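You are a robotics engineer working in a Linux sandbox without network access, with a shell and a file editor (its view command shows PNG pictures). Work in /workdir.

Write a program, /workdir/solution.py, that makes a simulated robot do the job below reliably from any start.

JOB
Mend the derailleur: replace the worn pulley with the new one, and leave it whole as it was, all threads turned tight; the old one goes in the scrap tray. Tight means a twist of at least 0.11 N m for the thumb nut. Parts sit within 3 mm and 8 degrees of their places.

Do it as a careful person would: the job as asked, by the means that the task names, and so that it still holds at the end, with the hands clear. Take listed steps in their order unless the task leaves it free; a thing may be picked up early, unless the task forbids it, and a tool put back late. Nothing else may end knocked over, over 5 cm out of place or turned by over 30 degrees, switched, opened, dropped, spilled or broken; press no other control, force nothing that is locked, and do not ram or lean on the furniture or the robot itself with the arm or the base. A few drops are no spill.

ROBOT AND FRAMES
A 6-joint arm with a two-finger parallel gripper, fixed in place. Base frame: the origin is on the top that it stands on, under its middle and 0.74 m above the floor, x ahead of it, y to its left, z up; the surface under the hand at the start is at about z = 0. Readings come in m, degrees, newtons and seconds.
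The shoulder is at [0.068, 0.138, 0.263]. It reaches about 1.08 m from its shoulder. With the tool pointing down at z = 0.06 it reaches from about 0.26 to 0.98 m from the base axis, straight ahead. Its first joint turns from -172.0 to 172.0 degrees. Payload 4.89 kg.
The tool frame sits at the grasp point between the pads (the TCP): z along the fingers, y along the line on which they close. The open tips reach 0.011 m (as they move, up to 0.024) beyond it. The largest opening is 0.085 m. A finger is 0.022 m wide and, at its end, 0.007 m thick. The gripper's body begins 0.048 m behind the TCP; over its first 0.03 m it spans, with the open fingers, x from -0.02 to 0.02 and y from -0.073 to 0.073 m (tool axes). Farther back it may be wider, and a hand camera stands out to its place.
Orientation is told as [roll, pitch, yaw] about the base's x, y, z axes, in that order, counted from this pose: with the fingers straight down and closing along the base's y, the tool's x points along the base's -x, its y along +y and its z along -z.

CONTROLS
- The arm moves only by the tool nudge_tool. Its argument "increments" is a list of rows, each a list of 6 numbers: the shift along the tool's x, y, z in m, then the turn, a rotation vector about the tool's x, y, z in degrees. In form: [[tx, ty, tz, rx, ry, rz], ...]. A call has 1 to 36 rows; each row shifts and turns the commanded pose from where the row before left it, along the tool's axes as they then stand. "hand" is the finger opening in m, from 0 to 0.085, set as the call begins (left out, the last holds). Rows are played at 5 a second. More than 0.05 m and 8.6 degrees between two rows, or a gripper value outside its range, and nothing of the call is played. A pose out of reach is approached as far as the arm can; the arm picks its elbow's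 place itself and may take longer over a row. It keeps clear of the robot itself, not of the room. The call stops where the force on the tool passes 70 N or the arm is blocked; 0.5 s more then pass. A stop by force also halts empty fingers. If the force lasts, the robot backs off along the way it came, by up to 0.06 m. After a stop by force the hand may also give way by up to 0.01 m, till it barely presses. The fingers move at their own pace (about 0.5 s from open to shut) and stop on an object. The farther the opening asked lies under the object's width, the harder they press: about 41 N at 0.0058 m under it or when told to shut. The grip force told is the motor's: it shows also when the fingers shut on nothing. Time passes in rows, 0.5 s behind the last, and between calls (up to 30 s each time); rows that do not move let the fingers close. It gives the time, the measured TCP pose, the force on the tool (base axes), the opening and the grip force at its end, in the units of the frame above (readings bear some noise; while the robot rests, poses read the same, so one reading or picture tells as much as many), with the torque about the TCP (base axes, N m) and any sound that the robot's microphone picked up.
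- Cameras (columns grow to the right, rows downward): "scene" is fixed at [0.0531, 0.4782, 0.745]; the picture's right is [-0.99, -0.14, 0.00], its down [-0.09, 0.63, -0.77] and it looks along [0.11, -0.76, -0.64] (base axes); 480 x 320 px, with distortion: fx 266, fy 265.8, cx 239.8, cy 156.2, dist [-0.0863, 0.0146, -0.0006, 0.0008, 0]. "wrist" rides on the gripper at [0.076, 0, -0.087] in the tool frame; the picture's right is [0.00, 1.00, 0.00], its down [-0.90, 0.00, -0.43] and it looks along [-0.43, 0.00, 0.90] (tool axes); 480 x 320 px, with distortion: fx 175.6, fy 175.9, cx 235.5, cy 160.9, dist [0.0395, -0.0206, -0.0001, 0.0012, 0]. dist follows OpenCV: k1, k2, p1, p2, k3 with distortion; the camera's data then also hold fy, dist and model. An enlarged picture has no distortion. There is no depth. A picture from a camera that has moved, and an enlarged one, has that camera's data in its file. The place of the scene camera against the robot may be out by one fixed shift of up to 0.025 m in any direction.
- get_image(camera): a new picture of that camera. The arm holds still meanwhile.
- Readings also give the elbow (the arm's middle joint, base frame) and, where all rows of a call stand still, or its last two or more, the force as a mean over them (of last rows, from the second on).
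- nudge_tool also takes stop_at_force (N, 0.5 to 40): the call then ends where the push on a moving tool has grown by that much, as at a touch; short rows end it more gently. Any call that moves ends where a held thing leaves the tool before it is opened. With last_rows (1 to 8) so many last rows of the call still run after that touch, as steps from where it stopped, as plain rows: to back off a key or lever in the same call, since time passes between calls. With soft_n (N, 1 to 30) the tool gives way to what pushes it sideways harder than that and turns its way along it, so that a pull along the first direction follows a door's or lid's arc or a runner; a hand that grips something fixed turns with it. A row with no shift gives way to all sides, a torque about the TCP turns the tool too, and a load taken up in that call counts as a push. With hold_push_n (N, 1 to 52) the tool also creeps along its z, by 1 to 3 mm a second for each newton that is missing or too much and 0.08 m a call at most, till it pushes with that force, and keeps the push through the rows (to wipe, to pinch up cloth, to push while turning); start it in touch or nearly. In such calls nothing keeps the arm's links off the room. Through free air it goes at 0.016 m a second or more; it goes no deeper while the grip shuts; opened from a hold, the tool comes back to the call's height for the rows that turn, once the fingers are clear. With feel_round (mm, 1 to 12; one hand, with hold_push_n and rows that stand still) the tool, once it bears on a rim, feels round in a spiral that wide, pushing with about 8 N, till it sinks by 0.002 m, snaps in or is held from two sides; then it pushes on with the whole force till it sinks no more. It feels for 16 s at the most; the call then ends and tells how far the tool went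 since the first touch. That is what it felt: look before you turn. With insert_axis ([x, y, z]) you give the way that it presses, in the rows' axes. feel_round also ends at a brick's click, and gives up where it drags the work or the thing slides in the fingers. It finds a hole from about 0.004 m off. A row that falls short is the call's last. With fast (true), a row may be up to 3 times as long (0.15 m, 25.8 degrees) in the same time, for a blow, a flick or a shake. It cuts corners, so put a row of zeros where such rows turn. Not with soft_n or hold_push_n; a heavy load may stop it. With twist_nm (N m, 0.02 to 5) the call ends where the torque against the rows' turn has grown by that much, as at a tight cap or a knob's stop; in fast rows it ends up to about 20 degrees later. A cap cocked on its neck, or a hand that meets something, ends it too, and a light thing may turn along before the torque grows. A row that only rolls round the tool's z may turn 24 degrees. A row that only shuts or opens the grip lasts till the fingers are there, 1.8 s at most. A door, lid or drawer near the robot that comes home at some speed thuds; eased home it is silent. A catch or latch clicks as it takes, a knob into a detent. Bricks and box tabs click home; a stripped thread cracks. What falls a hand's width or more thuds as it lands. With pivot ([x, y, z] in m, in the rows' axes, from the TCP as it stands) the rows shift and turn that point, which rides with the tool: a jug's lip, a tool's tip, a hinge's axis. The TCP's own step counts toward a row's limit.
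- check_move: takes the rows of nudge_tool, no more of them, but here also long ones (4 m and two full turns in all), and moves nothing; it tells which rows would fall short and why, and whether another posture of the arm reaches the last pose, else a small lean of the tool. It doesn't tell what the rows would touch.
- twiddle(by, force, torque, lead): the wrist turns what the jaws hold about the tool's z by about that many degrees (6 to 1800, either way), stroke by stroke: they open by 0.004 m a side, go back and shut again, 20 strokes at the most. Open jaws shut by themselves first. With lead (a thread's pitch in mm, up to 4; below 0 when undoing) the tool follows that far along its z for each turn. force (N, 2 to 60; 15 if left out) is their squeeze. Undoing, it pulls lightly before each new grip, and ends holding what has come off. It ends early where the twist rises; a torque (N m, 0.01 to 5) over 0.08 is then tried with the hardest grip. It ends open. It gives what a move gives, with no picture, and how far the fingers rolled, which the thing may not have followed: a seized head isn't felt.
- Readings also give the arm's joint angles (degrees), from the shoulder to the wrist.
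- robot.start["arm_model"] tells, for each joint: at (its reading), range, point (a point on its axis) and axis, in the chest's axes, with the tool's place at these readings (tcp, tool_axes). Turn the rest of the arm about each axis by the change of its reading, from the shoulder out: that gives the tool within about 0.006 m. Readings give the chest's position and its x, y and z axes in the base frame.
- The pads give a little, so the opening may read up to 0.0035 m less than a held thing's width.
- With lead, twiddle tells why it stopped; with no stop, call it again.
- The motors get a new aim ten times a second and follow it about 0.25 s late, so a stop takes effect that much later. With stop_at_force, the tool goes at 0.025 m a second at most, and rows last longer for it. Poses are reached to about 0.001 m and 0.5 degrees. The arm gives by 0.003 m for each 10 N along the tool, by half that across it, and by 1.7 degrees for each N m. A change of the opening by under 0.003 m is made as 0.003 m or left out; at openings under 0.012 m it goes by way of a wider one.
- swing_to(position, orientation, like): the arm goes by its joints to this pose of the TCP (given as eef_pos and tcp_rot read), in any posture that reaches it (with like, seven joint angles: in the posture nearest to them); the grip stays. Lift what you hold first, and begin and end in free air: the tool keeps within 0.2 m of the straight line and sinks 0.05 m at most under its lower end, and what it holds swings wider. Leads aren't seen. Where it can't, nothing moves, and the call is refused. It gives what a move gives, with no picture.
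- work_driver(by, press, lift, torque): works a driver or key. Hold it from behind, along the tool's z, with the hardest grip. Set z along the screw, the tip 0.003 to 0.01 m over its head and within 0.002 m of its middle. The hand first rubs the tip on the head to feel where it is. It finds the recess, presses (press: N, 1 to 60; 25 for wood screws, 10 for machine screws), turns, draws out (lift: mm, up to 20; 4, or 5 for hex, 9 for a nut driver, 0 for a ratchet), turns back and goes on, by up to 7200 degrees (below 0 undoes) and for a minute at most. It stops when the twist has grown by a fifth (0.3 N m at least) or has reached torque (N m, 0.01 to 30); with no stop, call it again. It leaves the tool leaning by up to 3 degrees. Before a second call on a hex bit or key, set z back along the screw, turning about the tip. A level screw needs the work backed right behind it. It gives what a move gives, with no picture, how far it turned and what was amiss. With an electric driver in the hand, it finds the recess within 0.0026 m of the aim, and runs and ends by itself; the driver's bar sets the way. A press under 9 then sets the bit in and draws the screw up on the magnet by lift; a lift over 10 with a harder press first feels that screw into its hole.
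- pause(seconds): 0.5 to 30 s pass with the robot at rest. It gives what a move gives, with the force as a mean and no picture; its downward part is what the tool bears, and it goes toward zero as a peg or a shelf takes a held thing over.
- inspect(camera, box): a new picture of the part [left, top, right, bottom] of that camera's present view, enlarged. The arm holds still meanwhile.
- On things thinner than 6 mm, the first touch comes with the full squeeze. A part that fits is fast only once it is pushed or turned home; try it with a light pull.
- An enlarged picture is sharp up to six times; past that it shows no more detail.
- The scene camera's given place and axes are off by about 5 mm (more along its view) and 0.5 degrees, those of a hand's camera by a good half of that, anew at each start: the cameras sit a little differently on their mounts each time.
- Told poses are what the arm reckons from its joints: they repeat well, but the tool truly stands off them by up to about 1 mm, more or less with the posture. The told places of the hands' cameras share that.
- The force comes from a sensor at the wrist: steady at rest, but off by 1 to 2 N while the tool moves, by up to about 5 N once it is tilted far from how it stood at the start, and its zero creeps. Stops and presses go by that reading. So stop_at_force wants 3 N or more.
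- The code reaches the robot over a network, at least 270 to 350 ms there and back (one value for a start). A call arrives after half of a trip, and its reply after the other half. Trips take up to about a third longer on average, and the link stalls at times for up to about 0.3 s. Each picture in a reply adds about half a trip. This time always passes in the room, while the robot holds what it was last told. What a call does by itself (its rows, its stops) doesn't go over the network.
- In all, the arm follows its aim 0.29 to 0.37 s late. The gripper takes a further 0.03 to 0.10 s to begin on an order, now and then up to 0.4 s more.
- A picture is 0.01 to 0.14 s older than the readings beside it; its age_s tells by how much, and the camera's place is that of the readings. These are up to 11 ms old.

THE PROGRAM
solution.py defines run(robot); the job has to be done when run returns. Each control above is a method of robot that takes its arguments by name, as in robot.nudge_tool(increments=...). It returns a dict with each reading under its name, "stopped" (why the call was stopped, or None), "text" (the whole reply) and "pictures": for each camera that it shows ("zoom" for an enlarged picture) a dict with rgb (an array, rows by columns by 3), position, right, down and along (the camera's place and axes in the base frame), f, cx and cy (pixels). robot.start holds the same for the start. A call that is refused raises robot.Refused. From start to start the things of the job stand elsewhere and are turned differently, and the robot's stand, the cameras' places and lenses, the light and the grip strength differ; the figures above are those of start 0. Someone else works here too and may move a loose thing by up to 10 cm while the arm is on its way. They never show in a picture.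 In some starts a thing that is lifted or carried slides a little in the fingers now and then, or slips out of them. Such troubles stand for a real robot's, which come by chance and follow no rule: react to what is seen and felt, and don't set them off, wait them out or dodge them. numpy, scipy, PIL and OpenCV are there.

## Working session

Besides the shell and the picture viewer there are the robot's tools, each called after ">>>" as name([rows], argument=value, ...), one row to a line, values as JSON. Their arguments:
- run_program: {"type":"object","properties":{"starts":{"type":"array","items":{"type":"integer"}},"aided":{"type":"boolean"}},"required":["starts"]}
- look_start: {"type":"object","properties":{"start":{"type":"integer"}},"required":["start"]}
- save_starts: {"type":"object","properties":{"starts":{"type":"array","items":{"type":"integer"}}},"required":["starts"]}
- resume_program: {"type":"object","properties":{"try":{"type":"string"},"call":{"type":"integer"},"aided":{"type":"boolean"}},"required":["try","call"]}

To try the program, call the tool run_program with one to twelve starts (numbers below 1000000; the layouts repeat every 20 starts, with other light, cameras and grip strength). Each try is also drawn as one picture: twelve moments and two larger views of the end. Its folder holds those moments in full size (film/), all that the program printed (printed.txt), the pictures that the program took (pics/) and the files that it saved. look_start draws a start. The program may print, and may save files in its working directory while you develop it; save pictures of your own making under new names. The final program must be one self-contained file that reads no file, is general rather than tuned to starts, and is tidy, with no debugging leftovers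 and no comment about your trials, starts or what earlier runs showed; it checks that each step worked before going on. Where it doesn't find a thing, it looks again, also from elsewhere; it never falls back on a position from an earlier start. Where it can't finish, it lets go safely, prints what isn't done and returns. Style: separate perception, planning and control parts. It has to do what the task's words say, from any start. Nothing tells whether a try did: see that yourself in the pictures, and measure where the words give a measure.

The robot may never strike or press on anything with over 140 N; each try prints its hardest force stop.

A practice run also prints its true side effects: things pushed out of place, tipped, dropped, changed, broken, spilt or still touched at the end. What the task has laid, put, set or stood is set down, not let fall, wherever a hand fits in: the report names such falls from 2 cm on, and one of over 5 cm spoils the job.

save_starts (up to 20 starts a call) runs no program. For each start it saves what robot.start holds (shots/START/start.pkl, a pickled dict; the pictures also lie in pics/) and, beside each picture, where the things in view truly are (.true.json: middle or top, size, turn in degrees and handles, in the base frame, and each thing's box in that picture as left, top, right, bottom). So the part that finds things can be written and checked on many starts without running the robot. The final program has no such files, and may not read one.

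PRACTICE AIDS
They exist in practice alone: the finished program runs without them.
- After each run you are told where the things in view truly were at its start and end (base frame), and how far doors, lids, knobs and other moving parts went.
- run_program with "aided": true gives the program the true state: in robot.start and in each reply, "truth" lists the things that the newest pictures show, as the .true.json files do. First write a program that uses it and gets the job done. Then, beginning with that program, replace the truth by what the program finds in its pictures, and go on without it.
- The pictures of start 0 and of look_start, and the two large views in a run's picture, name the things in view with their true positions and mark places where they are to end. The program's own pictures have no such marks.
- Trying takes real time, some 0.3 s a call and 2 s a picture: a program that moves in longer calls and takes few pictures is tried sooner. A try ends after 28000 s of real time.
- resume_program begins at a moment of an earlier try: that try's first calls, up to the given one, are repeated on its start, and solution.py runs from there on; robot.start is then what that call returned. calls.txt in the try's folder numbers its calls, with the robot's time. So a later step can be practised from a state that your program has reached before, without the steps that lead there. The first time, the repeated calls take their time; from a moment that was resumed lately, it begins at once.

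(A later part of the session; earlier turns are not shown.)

```bash
cd /workdir && cat src/h_job.py
```

```text
SURVEY_HEIGHT = 0.35        # of the TCP, over everything that stands on the bench
TRIES = 5
STROKE = 28.0               # the fingers keep clear of the plate's rib this far to either side
NUT_OPEN, NUT_LIGHT, NUT_FIRM = 0.029, 0.018, 0.0136
TIGHT, TIGHT_ENOUGH = 0.165, 0.13       # N m, aimed at and accepted


class Job:
    def __init__(self, robot):
        self.robot = robot
        self.arm = Arm(robot)
        self.eye = Eye(robot, self.arm)
        self.site = None
        self.nuts = [Part('the first thumb nut', NUT, stud=0), Part('the second thumb nut', NUT, stud=1)]
        self.plate = Part('the cage plate', PLATE)
        self.worn = Part('the worn pulley', WORN_PULLEY)
        self.new = Part('the new pulley', NEW_PULLEY)
        self.held = self.hold = None        # the part in the hand, and its pose in the tool frame
        self.berths = {}                    # by the stud's number
        self.free_force = self.arm.force    # what the wrist reads when nothing pushes on the hand

    def steps(self):
        """What is to be done, as pairs of words and action."""
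        def move(part, put):
            return lambda: self.move(part, put)

        return [('find the derailleur', self.find_derailleur),
                ('find the new pulley and the scrap tray', self.survey),
                ('measure the derailleur', self.measure_derailleur),
                *((f'take off {part.name}', move(part, self.park)) for part in (*self.nuts, self.plate)),
                ('check where the scrap tray is', self.find_tray),
                ('lay the worn pulley in the scrap tray', move(self.worn, self.scrap)),
                ('fit the new pulley', move(self.new, self.mount)),
                ('put the cage plate back', move(self.plate, self.mount)),
                *((f'put back and tighten {nut.name}', move(nut, self.mount)) for nut in self.nuts[::-1]),
                ('check the scrap tray', self.check_scrap)]

    # ---- Getting about ----

    def body(self, opening=0.0):
        """The undersides of the hand, at its present opening and at another, and of what it holds."""
        points = [hand_points(self.arm.opening), hand_points(max(opening, self.arm.opening))]
        if self.held:
            points.append(self.hold.outward(self.held.kind.hull()))
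        return np.vstack(points)

    def terrain(self):
        return self.site.terrain(without=self.held)

    def above(self, stance, opening=0.0):
        """The stance, raised to a safe height if it is lower."""
        return stance.at(max(stance.place[2], self.terrain().cruising(stance, self.body(opening))))

    def rise(self):
        self.arm.follow([self.above(self.arm.stance)], 0.015)

    def travel(self, goal, opening=None):
        """Goes to a stance in free air, as low as is safe, and tells whether the arm could."""
        start = self.arm.stance
        if self.site is None:
            routes = [[start.at(goal.place[2]), goal]]
        else:
            terrain, body = self.terrain(), self.body(opening or 0.0)
            routes = (terrain.route(start, goal, body, floor) for floor in (0.0, 0.11, 0.2))
        for route in routes:
            if self.arm.can_follow(route[:1] + route[1:-2:3] + route[-2:]):
                self.arm.follow(route, **({} if opening is None else {'hand': opening}))
                return True
        return False

    def overlook(self, target, height):
        """Brings the camera over a place, and tells whether the arm could."""
        for yaw in (self.arm.yaw, bearing(target), bearing(target) - 60, bearing(target) + 60):
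            stance = lookout(target, height, yaw)
            if self.travel(self.above(stance, WIDEST) if self.site else stance, None if self.held else WIDEST):
                return True
        return False

    def lookouts(self, place):
        """Places and heights to search from: near a place at first, then all over the site."""
        spread = ((0.0, 0.08), (0.2, 0.05), (0.1, 0.22), (0.1, -0.08), (-0.12, 0.12), (0.33, 0.0))
        return ([(place, 0.14), (place, 0.25)]
                + [(self.site.frame.outward((*offset, 0.0)), 0.27) for offset in spread])

    # ---- Finding things ----

    def find_derailleur(self):
        """Follows up what the first pictures show, else sweeps the bench, till the two nuts are made out."""
        leads = []
        for name, tool in (('scene', None), ('wrist', self.arm.tool)):
            picture = self.robot.start['pictures'][name]
            white = bench_white(View(picture, tool, self.arm.opening), Grid((0, 0), 0.9, 0.01))
            leads += derailleur_sightings(View(picture, tool, self.arm.opening, white=white))
        leads = [frame for _, frame in sorted(leads, key=lambda lead: -lead[0])][:1] + [
            Pose.level(0.55 * heading(yaw), yaw) for yaw in (0, -50, 50, -100, 100, -25, 25)]
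        self.arm.follow([self.arm.stance.at(max(SURVEY_HEIGHT, self.arm.stance.place[2]))], hand=WIDEST)
        followed = []
        while leads:
            lead = leads.pop(0)
            if not (self.travel(lookout(lead.place, SURVEY_HEIGHT, lead.yaw)) or self.overlook(lead.place, SURVEY_HEIGHT)):
                continue
            followed.append(lead)
            view = self.eye.balanced(lead.place)
            for _, frame in derailleur_sightings(view)[:2]:
                if apart(frame.place, lead.place) < 0.06:
                    frame = self.see_nuts(frame)
                    if frame is not None:
                        self.site = Site(frame, [*self.nuts, self.plate, self.worn, self.new])
                        self.site.note_bench(view)
                        return
                elif len(followed) < 14 and all(apart(frame.place, old.place) > 0.04 for old in followed):
                    leads.insert(0, frame)
                    break
        raise Trouble('no derailleur is in sight')

    def see_nuts(self, frame):
        """The derailleur's frame as its two nuts give it, or None if they are not there."""
        view, places = self.eye.close(at_height(frame.place, NUT_SEAT), 0.06), []
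        for stud in STUDS:
            poses = (see_part(NUT, view, rough)
                     for rough in part_sightings(NUT, view, frame.outward(stud), 0.025, NUT_SEAT))
            places += [pose.place for pose in poses if pose is not None][:1]
        if len(places) < 2 or abs(apart(*places) - apart(*STUDS)) > 0.005:
            return None
        return Pose.level(at_height(np.mean(places, 0), 0), bearing(places[0] - places[1]))

    def survey(self):
        """Maps the bench from high up and notes the new pulley and the scrap tray."""
        site = self.site
        for count, offset in enumerate(((0.18, 0.03), (0.05, 0.12), (0.15, -0.08), (0.33, 0.05), (-0.1, 0.1))):
            target = site.frame.outward((*offset, 0.0))
            if self.overlook(target, SURVEY_HEIGHT):
                view = self.eye.wide()
                site.note_bench(view)
                site.tray = self.sight_tray(view, target) or site.tray
                self.new.pose = next(iter(self.sight_part(self.new, view, target)), self.new.pose)
            if count and site.tray is not None and self.new.pose is not None:
                site.note_things()
                return
        raise Trouble('the scrap tray is not in sight' if site.tray is None else 'the new pulley is not in sight')

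    def measure_derailleur(self):
        """Looks at the nuts from several sides, which also gives the camera's error on its mount,
        and tells the worn pulley by its rust."""
        site, sights, rust = self.site, [], np.zeros(2)
        place = at_height(site.frame.place, 0.11)
        middle = wrist_yaw(site.frame.yaw, place)
        self.travel(self.above(Stance(place + 0.04 * UP, middle)))
        stances = [self.above(Stance(place, middle + turn)) for turn in range(60, -121, -30)]
        stances = [stance for stance in stances if self.arm.can_follow([stance])]
        for stance in stances[::max(1, (len(stances) - 1) // 2)]:
            if not self.travel(stance):
                continue
            for number in (0, 1):
                guess = Pose.level(at_height(site.studs[number], NUT_SEAT))
                picture = self.eye.enlarged(guess.place, 0.028)
                view = self.eye.view(picture)
                for rough in part_sightings(NUT, view, guess.place, 0.02, NUT_SEAT)[:1]:
                    pose = see_part(NUT, view, rough)
                    if pose is not None:
                        sights.append((number, view.tool, View(picture).camera, view.camera.inward(pose.place)))
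                        rust[number] += rustiness(view, pose.place)
            if len(sights) >= 2:
                self.eye.mount, frame = solve_mount(sights, site.frame)
                site.place_derailleur(frame)
        if len(sights) < 3 or len({sight[0] for sight in sights}) < 2:
            raise Trouble('the thumb nuts are not to be made out')
        if rust.max() < 0.2 or rust.min() > rust.max() / 2:
            raise Trouble('it does not show which pulley is worn')
        self.worn.stud = self.new.stud = int(np.argmax(rust))
        sound = Part('the sound pulley', WORN_PULLEY, stud=1 - self.worn.stud)
        site.parts.append(sound)
        for part in (*self.nuts, self.plate, self.worn, sound):
            part.pose = site.seat(part)

    def sight_tray(self, view, centre):
        poses = (see_tray(view, rough) for rough in tray_sightings(view, centre, 0.3)
                 if self.site.on_bench(rough.place, 0.09))
        return next((pose for pose in poses if pose is not None), None)

    def sight_part(self, part, view, centre):
        """Rough poses that the part may have: on the bench, not printed on something, and not a twin's."""
        return [pose for pose in part_sightings(part.kind, view, centre, 0.3, 0.012)
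                if self.site.on_bench(pose.place, part.kind.length / 2 + 0.02)
                and not self.site.hides_twin(part, pose, view.camera.place)]

    def find_tray(self):
        for target, height in self.lookouts(self.site.tray.place):
            if self.overlook(target, height):
                tray = self.sight_tray(self.eye.wide(), target)
                if tray is not None:
                    self.site.tray = tray
                    return
        raise Trouble('the scrap tray is not to be found')

    def spot(self, part, guess):
        """Looks closely at where the part is thought to be, and gives its pose or None."""
        kind = part.kind
        radius = 0.55 * kind.length + 0.01
        view = self.eye.close(guess.place, radius)
        pose = see_part(kind, view, guess)
        if pose is None:
            roughs = [rough for rough in part_sightings(kind, view, guess.place, radius, guess.place[2])
                      if not self.site.hides_twin(part, rough, view.camera.place)][:2]
            poses = (see(kind, view, rough) for see in (see_part, see_fallen_part) for rough in roughs)
            pose = next((pose for pose in poses if pose is not None), None)
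        if pose is None or self.site.hides_twin(part, pose, view.camera.place):
            return None
        return self.site.at_rest(part, pose, view.camera.place)

    def search(self, part):
        """Finds a part that is not where it was."""
        last = part.pose
        for target, height in self.lookouts(at_height(last.place, 0.0)):
            if not self.overlook(target, height):
                continue
            roughs = self.sight_part(part, self.eye.wide(), target)
            for rough in sorted(roughs, key=lambda pose: apart(pose.place, last.place))[:3]:
                for _ in range(2):
                    pose = self.spot(part, rough) if self.overlook(rough.place, 0.1) else None
                    if pose is not None:
                        part.pose = pose
                        return
                    rough = next((other for other in self.sight_part(part, self.eye.wide(), rough.place)
                                  if apart(other.place, rough.place) < 0.05), None)
                    if rough is None:
                        break
        raise Trouble(f'{part.name} is not to be found')

    def locate(self, part):
        pose = self.spot(part, part.pose)
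        if pose is None:
            self.search(part)
        else:
            part.pose = pose

    def see_hold(self):
        """Measures how the part sits between the pads, and tells whether it could be made out."""
        part = self.held
        view = self.eye.close(self.arm.tool.outward(self.hold.place), 0.5 * part.kind.length + 0.008)
        hold = see_held_part(part.kind, view, self.hold)
        self.hold = hold or self.hold
        return hold is not None

    # ---- Taking and letting go ----

    def move(self, part, put):
        """Takes a part and puts it away; if it gets out of the hand, it is found and taken again."""
        for _ in range(TRIES):
            try:
                if not self.held:
                    self.take(part)
                put(part)
                return
            except LetGo as mishap:
                print(f'{part.name}: {mishap}')
                if self.held:
                    part.pose = self.hold.carried_by(self.arm.tool)
                    self.held = None
                    self.rise()
                    self.search(part)
            except Jolt as mishap:
                print(f'{part.name}: {mishap}')
                if self.held and not self.arm.carried_width:
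                    self.release()
                self.rise()
        raise Trouble(f'{part.name} would not go where it belongs')

    def can_reach(self, stance):
        return self.arm.can_follow([self.arm.stance.at(0.12), stance.at(0.12), stance])

    def choose_grasp(self, part):
        if part.kind is NUT and self.site.on_stud(part.pose):
            berth = self.berth(self.site.nearest_stud(part.pose.place))
            return grasp_stance(NUT, part.pose.place, berth.low, berth.pitch), NUT_OPEN
        lean = self.berth(part.stud).pitch if part.kind is NUT else 0.0
        for stance, opening in grasps(self.site, part, self.arm.yaw, lean)[:120]:
            if self.can_reach(stance):
                return stance, opening
        raise Trouble(f'there is no room to grip {part.name}')

    def take(self, part):
        """Looks at the part from just above, grips it and lifts it clear."""
        for _ in range(2 * TRIES):
            stance, opening = self.choose_grasp(part)
            if not self.travel(self.above(stance, opening), opening):
                raise Trouble(f'{part.name} is out of reach')
            expected, looked_from = part.pose, self.arm.stance
            self.locate(part)
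            stance, opening = self.choose_grasp(part)
            if (apart(part.pose.place, expected.place) < 0.012 and apart(self.arm.stance.place, looked_from.place) < 0.001
                    and abs(stance.yaw - self.arm.yaw) < 25 and abs(stance.pitch - looked_from.pitch) < 5
                    and self.grip(part, stance, opening) and self.loosen(part)):
                return
        raise Trouble(f'{part.name} could not be taken')

    def grip(self, part, stance, opening):
        arm, kind = self.arm, part.kind
        clear = self.terrain().lowest(stance, hand_points(opening), 0.01) + 0.003
        arm.follow([stance.at(arm.stance.place[2]), stance.at(max(clear, stance.place[2]))], 0.01, hand=opening)
        arm.settle(stance.place)
        arm.feel_to(stance.place[2], 6)
        self.free_force = arm.force
        if arm.tool.place[2] < stance.place[2] + 0.003:
            arm.grip(kind.grip_width - 0.008)
            if abs(arm.opening - kind.grip_width) < 0.003:
                self.held, self.hold = part, part.pose.relative_to(arm.tool)
                self.see_hold()
                return True
            arm.grip(opening)
        self.rise()
        return False

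    def loosen(self, part):
        """Gets the gripped part off whatever it is on, or lets go of it."""
        if part.kind is NUT and self.site.on_stud(part.pose):
            free = self.wind_off(part)
        else:
            free = self.lift()
        if not free:
            self.release()
        return free

    def lift(self):
        """Draws the held part straight up, or goes back down if it holds fast."""
        arm = self.arm
        low, clear = arm.stance.place[2], self.above(arm.stance).place[2]
        arm.carried_width = arm.opening
        for _ in range(2):
            if not arm.feel_to(clear, 9, 0.003):
                return True
            arm.feel_to(low, 9)
            arm.give_way(self.free_force)
        arm.carried_width = None
        return False

    def release(self):
        """Opens the fingers where they are and draws them up."""
        part, self.arm.carried_width = self.held, None
        part.pose = self.hold.carried_by(self.arm.tool)
        self.held = None
        self.arm.grip(max(self.arm.opening, part.kind.grip_width) + 0.011)
        self.rise()

    # ---- Putting down ----

    def hover(self, place, yaw):
        """Brings the held part, as level as can be, over a place, and tells whether the arm could."""
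        stance = stance_for(self.hold, at_height(place, 0.0), yaw, levelling_pitch(self.hold))
        return (self.can_reach(stance.at(self.terrain().lowest(stance, self.body(), 0.0)))
                and self.travel(self.above(stance)))

    def set_down(self, part):
        """Lowers the held part till it bears, and leaves it there unless something is in the way."""
        arm = self.arm
        self.see_hold()
        touch = self.terrain().lowest(arm.stance, self.body(), 0.0)
        if arm.feel_to(touch + 0.005, 4, 0.005) or arm.feel_to(touch - 0.002, 4, 0.0012):
            if arm.tool.place[2] > touch + 0.006:
                self.rise()
                return False
        self.release()
        self.locate(part)
        return True

    def park(self, part):
        """Leaves the held part on a free place of the bench."""
        refused = []
        yaw = self.arm.yaw
        if part.kind is PLATE:
            yaw += wrap(yaw_for(self.hold, self.site.frame.yaw) - yaw, 180)
        for spot in parking_spots(self.site, part, self.arm.stance.place):
            if len(refused) < 12 and all(apart(spot, other) > 0.035 for other in refused):
                if any(self.hover(spot, choice) for choice in (yaw, bearing(spot))) and self.set_down(part):
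                    return
                refused.append(spot)
        raise Trouble(f'there is no free place for {part.name}')

    def scrap(self, part):
        """Lays the held pulley in the middle of the tray, if it can with the fingers opening along its length."""
        for attempt in range(TRIES):
            tray = self.site.tray
            yaws = sorted((wrist_yaw(tray.yaw + turn, tray.place) for turn in (90, -90)),
                          key=lambda yaw: abs(yaw - self.arm.yaw))
            if not any(self.hover(tray.place, yaw) for yaw in (*yaws, bearing(tray.place))):
                raise Trouble('the scrap tray is out of reach')
            if (attempt or tray_is_at(self.eye.wide(), tray)) and self.set_down(part):
                self.find_tray()
                if not self.site.in_tray(part.pose):
                    raise LetGo('it does not lie in the tray')
                return
            self.find_tray()
        raise Trouble('the pulley cannot be laid in the tray')

    def check_scrap(self):
        self.find_tray()
        self.locate(self.worn)
        if not self.site.in_tray(self.worn.pose):
            self.move(self.worn, self.scrap)

    # ---- Fitting ----

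    def mounting_stance(self, part, seat):
        """The stance that has the held part on its seat."""
        if part.kind is NUT:
            berth = self.berth(part.stud)
            return stance_for(self.hold, seat.place, berth.high, berth.pitch)
        terrain, body = self.terrain(), hand_points(part.kind.grip_width + 0.011)
        if part.kind is PLATE:
            yaws = yaw_for(self.hold, seat.yaw) + np.array([0, 180])
        else:
            yaws = seat.yaw + np.array([0, -15, 15, 180, -30, 30])
        for yaw in yaws:
            stance = stance_for(self.hold, seat.place, yaw)
            if (part.kind is PLATE or terrain.room(stance, body) > 0) and self.can_reach(stance):
                return stance
        raise Trouble(f'there is no room to fit {part.name}')

    def mount(self, part):
        """Puts the held part on its stud or studs, tightens a nut, and checks how it sits."""
        seat = self.site.seat(part)
        stance = self.mounting_stance(part, seat)
        for offset in ((0, 0), (0, 0), (0.001, 0), (-0.001, 0), (0, 0.001), (0, -0.001)):
            if self.hold.carried_by(stance.pose).tilt > 4:
                break
            if not self.travel(self.above(stance)):
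                raise Trouble('the derailleur is out of reach')
            if not self.see_hold() or self.hold.carried_by(stance.pose).tilt > 4:
                break
            yaw = stance.yaw
            if part.kind is PLATE:
                yaw += wrap(yaw_for(self.hold, seat.yaw) - yaw, 180)
            if self.insert(part, seat.place + (*offset, 0), yaw, stance.pitch):
                if part.kind is NUT:
                    self.wind_on(self.berth(part.stud))
                self.release()
                self.locate(part)
                if not self.site.sits_home(part):
                    raise LetGo('it does not sit home')
                return
        self.park(part)
        raise LetGo('it was put down for a better grip')

    def insert(self, part, place, yaw, pitch):
        """Lowers the held part over the stud, and draws it up again if it does not go on."""
        arm = self.arm
        rest = THREAD_START if part.kind is NUT else place[2]
        over = stance_for(self.hold, at_height(place, STUD_TOP + part.kind.height / 2 + 0.002), yaw, pitch)
        home = stance_for(self.hold, at_height(place, rest), yaw, pitch).place[2]
        arm.follow([over.at(arm.stance.place[2]), over], 0.005)
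        arm.settle(over.place)
        arm.feel_to(home - 0.0018, 6)
        for _ in range(2):
            if arm.tool.place[2] > home + 0.002:
                arm.feel_round()
        self.see_hold()
        reached = self.hold.carried_by(arm.tool).place
        if reached[2] < rest + 0.002 and apart(reached, place) < 0.003:
            return True
        arm.feel_to(self.above(arm.stance).place[2], 15, 0.003)
        return False

    # ---- Turning the nuts ----

    def berth(self, number):
        """How the hand can work at a stud: upright where the arm allows it, else leaning."""
        if number not in self.berths:
            found = []
            for flip, pitch in ((0, 0), (0, 3), (0, 6), (180, 0), (0, 9), (0, 12)):
                found.append(self.widest_berth(self.site.studs[number], self.site.frame.yaw + flip, pitch))
                if found[-1].high - found[-1].low > 42:
                    break
            self.berths[number] = max(found, key=lambda berth: berth.high - berth.low)
        if self.berths[number].high - self.berths[number].low < 25:
            raise Trouble('the hand cannot turn at this nut')
        return self.berths[number]

    def widest_berth(self, stud, yaw, pitch):
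        """The berth round a yaw, as wide as the arm can follow with some way to spare."""
        yaw = wrist_yaw(yaw, stud)
        trial = Berth(stud - 0.002 * heading(bearing(stud)), pitch, yaw, yaw)
        middle = trial.stance(yaw, NUT_SEAT - 0.002)
        if not self.can_reach(middle):
            return trial
        way = [self.arm.stance.at(0.12), middle.at(0.12), middle]
        low, high = (next((yaw + side * (turn - 4) for turn in np.arange(STROKE + 4, 4, -6)
                           if self.arm.can_follow(way + [middle.swung(trial.stud, yaw + side * turn)])), yaw)
                     for side in (-1, 1))
        return Berth(stud, pitch, low, high)

    def wind_off(self, nut):
        """Undoes the gripped nut stroke by stroke till a light pull lifts it, and tells whether it came."""
        arm, berth = self.arm, self.berth(self.site.nearest_stud(nut.pose.place))
        stud, stroke = berth.stud, berth.high - berth.low
        stud[:2] = self.hold.carried_by(arm.tool).place[:2]
        height, stuck = nut.pose.place[2], 0
        for _ in range(int(10 * 360 / stroke)):
            nearly = height > THREAD_START - 0.001
            if arm.stroke(NUT_FIRM, stud, berth.high, pull=0.003 * nearly):
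                stuck = stuck + 1 if abs(arm.torque) > 0.1 else 0
                if stuck > 5:
                    raise Trouble(f'{nut.name} does not turn')
                height = min(height + THREAD_PITCH * stroke / 360 * (not stuck), THREAD_START)
                if nearly and arm.force[2] > self.free_force[2] - 2.5 and self.lift():
                    return True
            arm.stroke(NUT_OPEN, stud, berth.low, berth.stance(arm.yaw, height))
            self.free_force = arm.force
        return False

    def wind_on(self, berth):
        """Runs the nut down with a light grip, which slips before the thread can suffer, then tightens it."""
        arm, stud, stroke = self.arm, berth.stud, berth.high - berth.low
        arm.carried_width = None
        height, idle = THREAD_START, []
        for _ in range(int(10 * 360 / stroke)):
            arm.stroke(NUT_LIGHT, stud, berth.low)
            twist = arm.torque
            height = max(height - THREAD_PITCH * stroke / 360, NUT_SEAT)
            arm.stroke(NUT_OPEN, stud, berth.high, berth.stance(arm.yaw, height))
            idle.append(arm.torque)
            if twist - np.mean(idle) > 0.07:
                if self.tighten(berth, np.mean(idle)):
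                    self.hold = Pose.level(at_height(stud, NUT_SEAT)).relative_to(arm.tool)
                    return
                arm.stroke(NUT_OPEN, stud, berth.high, berth.stance(arm.yaw, height))
        self.release()
        raise LetGo('it does not draw tight')

    def tighten(self, berth, idle):
        """Turns on in small steps with the hardest grip while the twist stays up; tells whether it got tight."""
        arm, twists = self.arm, []
        while arm.yaw > berth.low + 3 and arm.stroke(NUT_FIRM, berth.stud, max(arm.yaw - 5, berth.low)):
            twists.append(arm.mean_torque(4) - idle)
            if twists[-1] > TIGHT:
                return True
            if len(twists) > 1 and twists[-1] < 0.07:
                return False
        return len(twists) > 3 and np.mean(twists[-3:]) > TIGHT_ENOUGH

    # ---- Ending ----

    def withdraw(self):
        """Leaves nothing in the hand, and takes the hand up and away."""
        if self.held and self.site.on_stud(self.hold.carried_by(self.arm.tool)):
            self.release()
        if self.held:
            self.park(self.held)
        if self.site is not None:
            self.rise()
            self.arm.follow([self.arm.stance.at(max(self.arm.stance.place[2], 0.2))], hand=WIDEST)


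def run(robot):
    job = Job(robot)
    steps = job.steps()
    try:
        while steps:
            steps[0][1]()
            steps.pop(0)
        print('The derailleur is mended.')
    except (Trouble, LetGo, robot.Refused) as trouble:
        print(f'Stopped: {trouble}. Not done: ' + '; '.join(words for words, _ in steps) + '.')
    try:
        job.withdraw()
    except (Trouble, LetGo, robot.Refused) as trouble:
        print(f'The hand could not be withdrawn: {trouble}.')
```

```bash
cd /workdir && cat src/f_plan.py
```

```text
# ======================================================================================
# Planning
# ======================================================================================

TRAVEL_FLOOR = 0.036        # nothing travels lower than this, so that it clears any loose thing
LITTER_HEIGHT = 0.03
PITCHES = (-25.0, 45.0)     # between these the camera and the wrist stay clear of the bench


@dataclass
class Stance:
    """A pose of the tool: pointing down, but for a pitch that raises the camera's side."""
    place: np.ndarray
    yaw: float
    pitch: float = 0.0

    @property
    def axes(self):
        return turned('z', self.yaw) @ turned('y', self.pitch) @ TOOL_DOWN

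    @property
    def pose(self):
        return Pose(self.place, self.axes)

    def at(self, z):
        return Stance(at_height(self.place, z), self.yaw, self.pitch)

    def swung(self, axis, yaw):
        """The stance after a turn about an upright axis to this yaw."""
        return Stance(axis + turned('z', yaw - self.yaw) @ (self.place - axis), yaw, self.pitch)

    def toward(self, other, share):
        return Stance(self.place + share * (other.place - self.place),
                      self.yaw + share * (other.yaw - self.yaw), self.pitch + share * (other.pitch - self.pitch))


def wrist_yaw(yaw, place):
    """The yaw counted so that the wrist's last joint is within its one turn at this place."""
    middle = bearing(place) - np.degrees(np.arcsin(0.137 / max(np.hypot(*place[:2]), 0.2)))
    return middle + wrap(yaw - middle)


def hand_points(opening):
    """Points on the undersides of fingers, links and camera, in the tool frame."""
    points = []
    for low, high in [*hand_boxes(opening), CAMERA_BOX]:
        xs, ys = (np.linspace(low[k], high[k], int((high[k] - low[k]) / 0.006) + 2) for k in (0, 1))
        points += [(x, y, high[2]) for x in xs for y in ys]
    return np.array(points)


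class Terrain:
    """The heights of what stands on the bench."""

    def __init__(self, grid, heights):
        self.grid, self.widened = grid, {0.0: heights}

    def under(self, points, margin):
        """The greatest height within the margin of each point."""
        if margin not in self.widened:
            self.widened[margin] = cv2.dilate(self.widened[0.0], disc(margin, self.grid))
        return self.grid.read(self.widened[margin], points)

    def lowest(self, stance, body, margin):
        """The TCP's height at which the body, points in the tool frame, would touch."""
        offsets = body @ stance.axes.T
        return float(np.max(self.under(stance.place + offsets, margin) - offsets[:, 2]))

    def cruising(self, stance, body):
        """A safe height for the TCP to move about at."""
        hang = -np.min(body @ stance.axes[2])
        return max(self.lowest(stance, body, 0.014) + 0.007, TRAVEL_FLOOR + hang)

    def room(self, stance, body):
        """The widest margin that the body keeps from everything at this stance; below zero if it touches."""
        for margin in (0.016, 0.01, 0.006, 0.004, 0.002, 0.0):
            if self.lowest(stance, body, margin) < stance.place[2] + 0.0005:
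                return margin
        return -1.0

    def route(self, start, goal, body, floor):
        """Stances along the straight way to the goal, raised over whatever stands there."""
        turn = max(abs(goal.yaw - start.yaw), abs(goal.pitch - start.pitch))
        count = int(max(apart(start.place, goal.place) / 0.02, turn / 8)) + 1
        track = [start.toward(goal, k / count) for k in range(count + 1)]
        safe = ndimage.maximum_filter1d([self.cruising(stance, body) for stance in track], 3)
        return [stance.at(max(z, stance.place[2], floor)) for stance, z in zip(track, safe)] + [goal]


class Site:
    """What is known of the bench round the derailleur."""

    def __init__(self, frame, parts):
        self.place_derailleur(frame)
        self.grid = Grid(frame.outward((0.08, 0.03, 0.0)), 0.42, 0.002)
        self.known = np.zeros(self.grid.points().shape[:2], np.uint8)
        self.tray, self.parts = None, parts

    def place_derailleur(self, frame):
        self.frame, self.studs = frame, frame.outward(STUDS)

    def seat(self, part):
        """The pose that a part has on the derailleur."""
        if part.kind is PLATE:
            return Pose.level(at_height(self.studs.mean(0), PLATE_SEAT), bearing(self.studs[0] - self.studs[1]))
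        return Pose.level(at_height(self.studs[part.stud], NUT_SEAT if part.kind is NUT else PULLEY_SEAT),
                          self.frame.yaw)

    def sits_home(self, part):
        seat = self.seat(part)
        return (apart(part.pose.place, seat.place) < 0.002 and part.pose.place[2] < seat.place[2] + 0.0015
                and part.pose.tilt < 5 and (part.kind.round or abs(wrap(part.pose.yaw - seat.yaw, 180)) < 3))

    def nearest_stud(self, place):
        return int(np.argmin([apart(place, stud) for stud in self.studs]))

    def on_stud(self, pose):
        return (apart(pose.place, self.studs[self.nearest_stud(pose.place)]) < 0.004
                and 0.03 < pose.place[2] < STUD_TOP + 0.005)

    def on_bench(self, place, radius):
        """Whether a fair share of a ring round the place is known bench."""
        return self.grid.read(self.known, round_loop(radius, 36, place[:2])).mean() > 0.3

    def hides_twin(self, part, pose, eye):
        """Whether another part of the same look lies on the line of sight through this pose."""
        sight = (pose.place - eye) / np.linalg.norm(pose.place - eye)
        return any(np.linalg.norm(np.cross(other.pose.place - eye, sight)) < 0.45 * part.kind.width
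                   for other in self.parts if other is not part and other.kind is part.kind and other.pose)

    def at_rest(self, part, pose, eye):
        """A seen pose, moved along the line of sight to the exact height of the floor that it lies flat on."""
        if part.kind is PLATE and abs(wrap(pose.yaw - part.pose.yaw)) > 90:
            pose = Pose(pose.place, pose.axes @ turned('z', 180))
        z = self.floor_at(pose.place) + part.kind.height / 2
        if pose.tilt > 5 or abs(pose.place[2] - z) > 0.003:
            return pose
        return Pose.level(eye + (pose.place - eye) * (eye[2] - z) / (eye[2] - pose.place[2]), pose.yaw)

    def in_tray(self, pose):
        inside = np.abs(self.tray.inward(pose.place)[:2]) < np.array(TRAY_SIZE) / 2 - 0.015
        return bool(inside.all()) and pose.place[2] < TRAY_RIM - 0.008

    def floor_at(self, place):
        """The height of the level surface under a place: bench, stand or the tray's floor."""
        if np.all(np.abs(self.frame.inward(place) - STAND_MIDDLE)[:2] < np.array(STAND_SIZE) / 2):
            return STAND_TOP
        if self.tray is not None and np.all(np.abs(self.tray.inward(place)[:2]) < np.array(TRAY_SIZE) / 2):
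            return TRAY_FLOOR
        return 0.0

    def corners(self, points):
        return np.round(self.grid.cells(points)[:, ::-1] * 16).astype(np.int32)

    def paint(self, image, points, value):
        """Raises the image to the value within the convex hull of the points."""
        layer = cv2.fillConvexPoly(np.zeros(image.shape, np.uint8), cv2.convexHull(self.corners(points)), 1, shift=4)
        image[layer > 0] = np.maximum(image[layer > 0], value)

    def stand_loop(self, margin=0.0):
        loop = oblong_loop(*(np.array(STAND_SIZE) + 2 * margin), margin + 0.002, 120)
        return self.frame.outward(raised(loop, 0) + STAND_MIDDLE)

    def tray_loop(self, margin=0.0):
        return self.tray.outward(raised(oblong_loop(*(np.array(TRAY_SIZE) + 2 * margin), 0.01, 120), 0))

    def note_bench(self, view):
        self.known |= bare_bench(view, self.grid)
        self.paint(self.known, self.stand_loop(0.025), 1)

    def note_things(self):
        """Counts the places of the tray and the parts, with their shadows, as bench."""
        self.paint(self.known, self.tray_loop(0.02), 1)
        for part in self.parts:
            if part.pose is not None:
                self.paint(self.known, part.pose.outward(part.kind.hull() * 1.5), 1)

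    def strange_heights(self):
        """Heights for what is neither bench nor a known thing. Small patches count as low litter;
        a large one may rise as steeply as the lines of sight that passed it."""
        strange = opened(self.known == 0, 0.004, self.grid)
        inward = ndimage.distance_transform_edt(opened(strange, 0.026, self.grid)) * self.grid.step
        return np.minimum(LITTER_HEIGHT * strange + inward / 0.4, 0.29).astype(np.float32)

    def terrain(self, without=None):
        heights = self.strange_heights()
        self.paint(heights, self.stand_loop(), STAND_TOP)
        for one, other, radius, top in DERAILLEUR_BARS:
            loop = np.vstack([round_loop(radius, 24, one), round_loop(radius, 24, other)])
            self.paint(heights, self.frame.outward(raised(loop, 0)), top)
        if self.tray is not None:
            tray = np.zeros_like(heights)
            cv2.fillConvexPoly(tray, self.corners(self.tray_loop(0.002)), TRAY_RIM, shift=4)
            cv2.fillConvexPoly(tray, self.corners(self.tray_loop(-0.004)), TRAY_FLOOR, shift=4)
            heights = np.maximum(heights, tray)
        for part in self.parts:
            if part is not without and part.pose is not None:
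                self.paint_part(heights, part)
        return Terrain(self.grid, heights)

    def paint_part(self, heights, part):
        hull = part.pose.outward(part.kind.hull())
        top = hull[:, 2].max()
        if part.kind is PLATE and part.pose.tilt < 10:
            self.paint(heights, part.pose.outward(raised(oblong_loop(0.036, 0.006, 0.001, 40), 0)), top)
            top -= 0.009
        self.paint(heights, hull, top)


def parking_spots(site, part, near):
    """Free places on the bench for a part, the handiest first: beside the cage, away from the linkage."""
    terrain = site.terrain(without=part)
    wish = site.frame.outward((np.clip(site.frame.inward(near)[0], -0.04, 0.04), 0.06, 0.0))
    if site.floor_at(near) != STAND_TOP:
        wish = near
    spots = Grid(wish, 0.24, 0.012).points().reshape(-1, 3)
    reach = np.hypot(spots[:, 0], spots[:, 1])
    run = site.frame.axes[:, 0] * (part.kind.length - part.kind.width) / 2
    free = (reach > 0.35) & (reach < 0.82)
    for share in (-1, 0, 1):
        free &= terrain.under(spots + share * run, round(part.kind.width / 2 + 0.036, 3)) == 0
    spots = spots[free]
    behind = site.frame.inward(spots)[:, 1] < 0
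    return spots[np.argsort(np.linalg.norm(spots - at_height(wish, 0), axis=1) + 0.15 * behind)]


def grasp_stance(kind, middle, yaw, pitch=0.0, floor=0.0):
    """The stance at which the closed fingers hold a part as deep as is right for it and the floor allows."""
    lean = np.radians(pitch)
    depth = min(kind.grip_depth, (middle[2] - floor - 0.001 - 0.011 * abs(np.sin(lean))) / np.cos(lean))
    along = Stance(middle, yaw, pitch).axes[:, 2]
    return Stance(middle - along * (finger_reach(kind.grip_width) - depth), yaw, pitch)


@dataclass
class Berth:
    """How the hand works at a stud: its pitch, and the yaws between which it can turn."""
    stud: np.ndarray
    pitch: float
    low: float
    high: float

    def stance(self, yaw, height):
        """The stance for gripping a nut whose middle is at this height."""
        return grasp_stance(NUT, at_height(self.stud, height), yaw, self.pitch)


def grasps(site, part, wished_yaw, lean):
    """Ways to take a part, as stances with the opening to come down with; the best first.

    The tool leans as asked against the part's axis. A part that lies far over is taken so that
    pitching the tool the other way turns it as near upright as can be."""
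    terrain, kind, pose, found = site.terrain(without=part), part.kind, part.pose, []
    axis, floor = pose.axes[:, 2], site.floor_at(pose.place)
    yaws = pose.yaw + kind.grip_yaws
    if kind.round and 12 < pose.tilt < 168:
        yaws = bearing(axis) + np.array([0.0, 180.0, -15.0, 15.0, 165.0, 195.0])
    for spare in (0.013, 0.007):
        body = hand_points(kind.grip_width + spare)
        for yaw in yaws:
            slant = -180 if pose.tilt > 168 else np.degrees(np.arctan2(axis @ heading(yaw), axis[2]))
            wished = np.clip(lean + slant * (pose.tilt > 5), -25, 25)
            for pitch in {wished, 0.0, -12.0, 12.0, 24.0}:
                stance = grasp_stance(kind, pose.place, wrist_yaw(yaw, pose.place), pitch, floor)
                room = terrain.room(stance, body)
                cost = (0.00004 * abs(wrap(yaw - wished_yaw)) + 0.03 * (pitch != wished) + 0.03 * (slant > 45)
                        + 0.05 * abs(axis @ heading(yaw + 90)))
                if room >= 0:
                    found.append((room + spare - cost, stance, kind.grip_width + spare))
    return [(stance, opening) for _, stance, opening in sorted(found, key=lambda item: -item[0])]


def levelling_pitch(hold):
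    """The tool's pitch that brings a held part as near level as can be."""
    pitch = np.degrees(np.arctan2(hold.axes[0, 2], -hold.axes[2, 2]))
    return float(np.clip(pitch, *PITCHES)) if abs(pitch) > 2 else 0.0


def stance_for(hold, place, yaw, pitch=0.0):
    """The stance that brings the middle of a held part to a place."""
    stance = Stance(np.zeros(3), wrist_yaw(yaw, place), pitch)
    return Stance(place - stance.axes @ hold.place, stance.yaw, pitch)


def yaw_for(hold, yaw):
    """The tool's yaw that gives a held part this yaw."""
    return yaw - hold.carried_by(Stance(np.zeros(3), 0.0).pose).yaw


def lookout(target, height, yaw):
    """A stance from which the wrist camera sees the target in front of the fingers."""
    behind = 0.076 - (height + 0.087 - target[2]) * np.tan(np.radians(12))
    return Stance(at_height(target + behind * heading(yaw), height), wrist_yaw(yaw, target))
```

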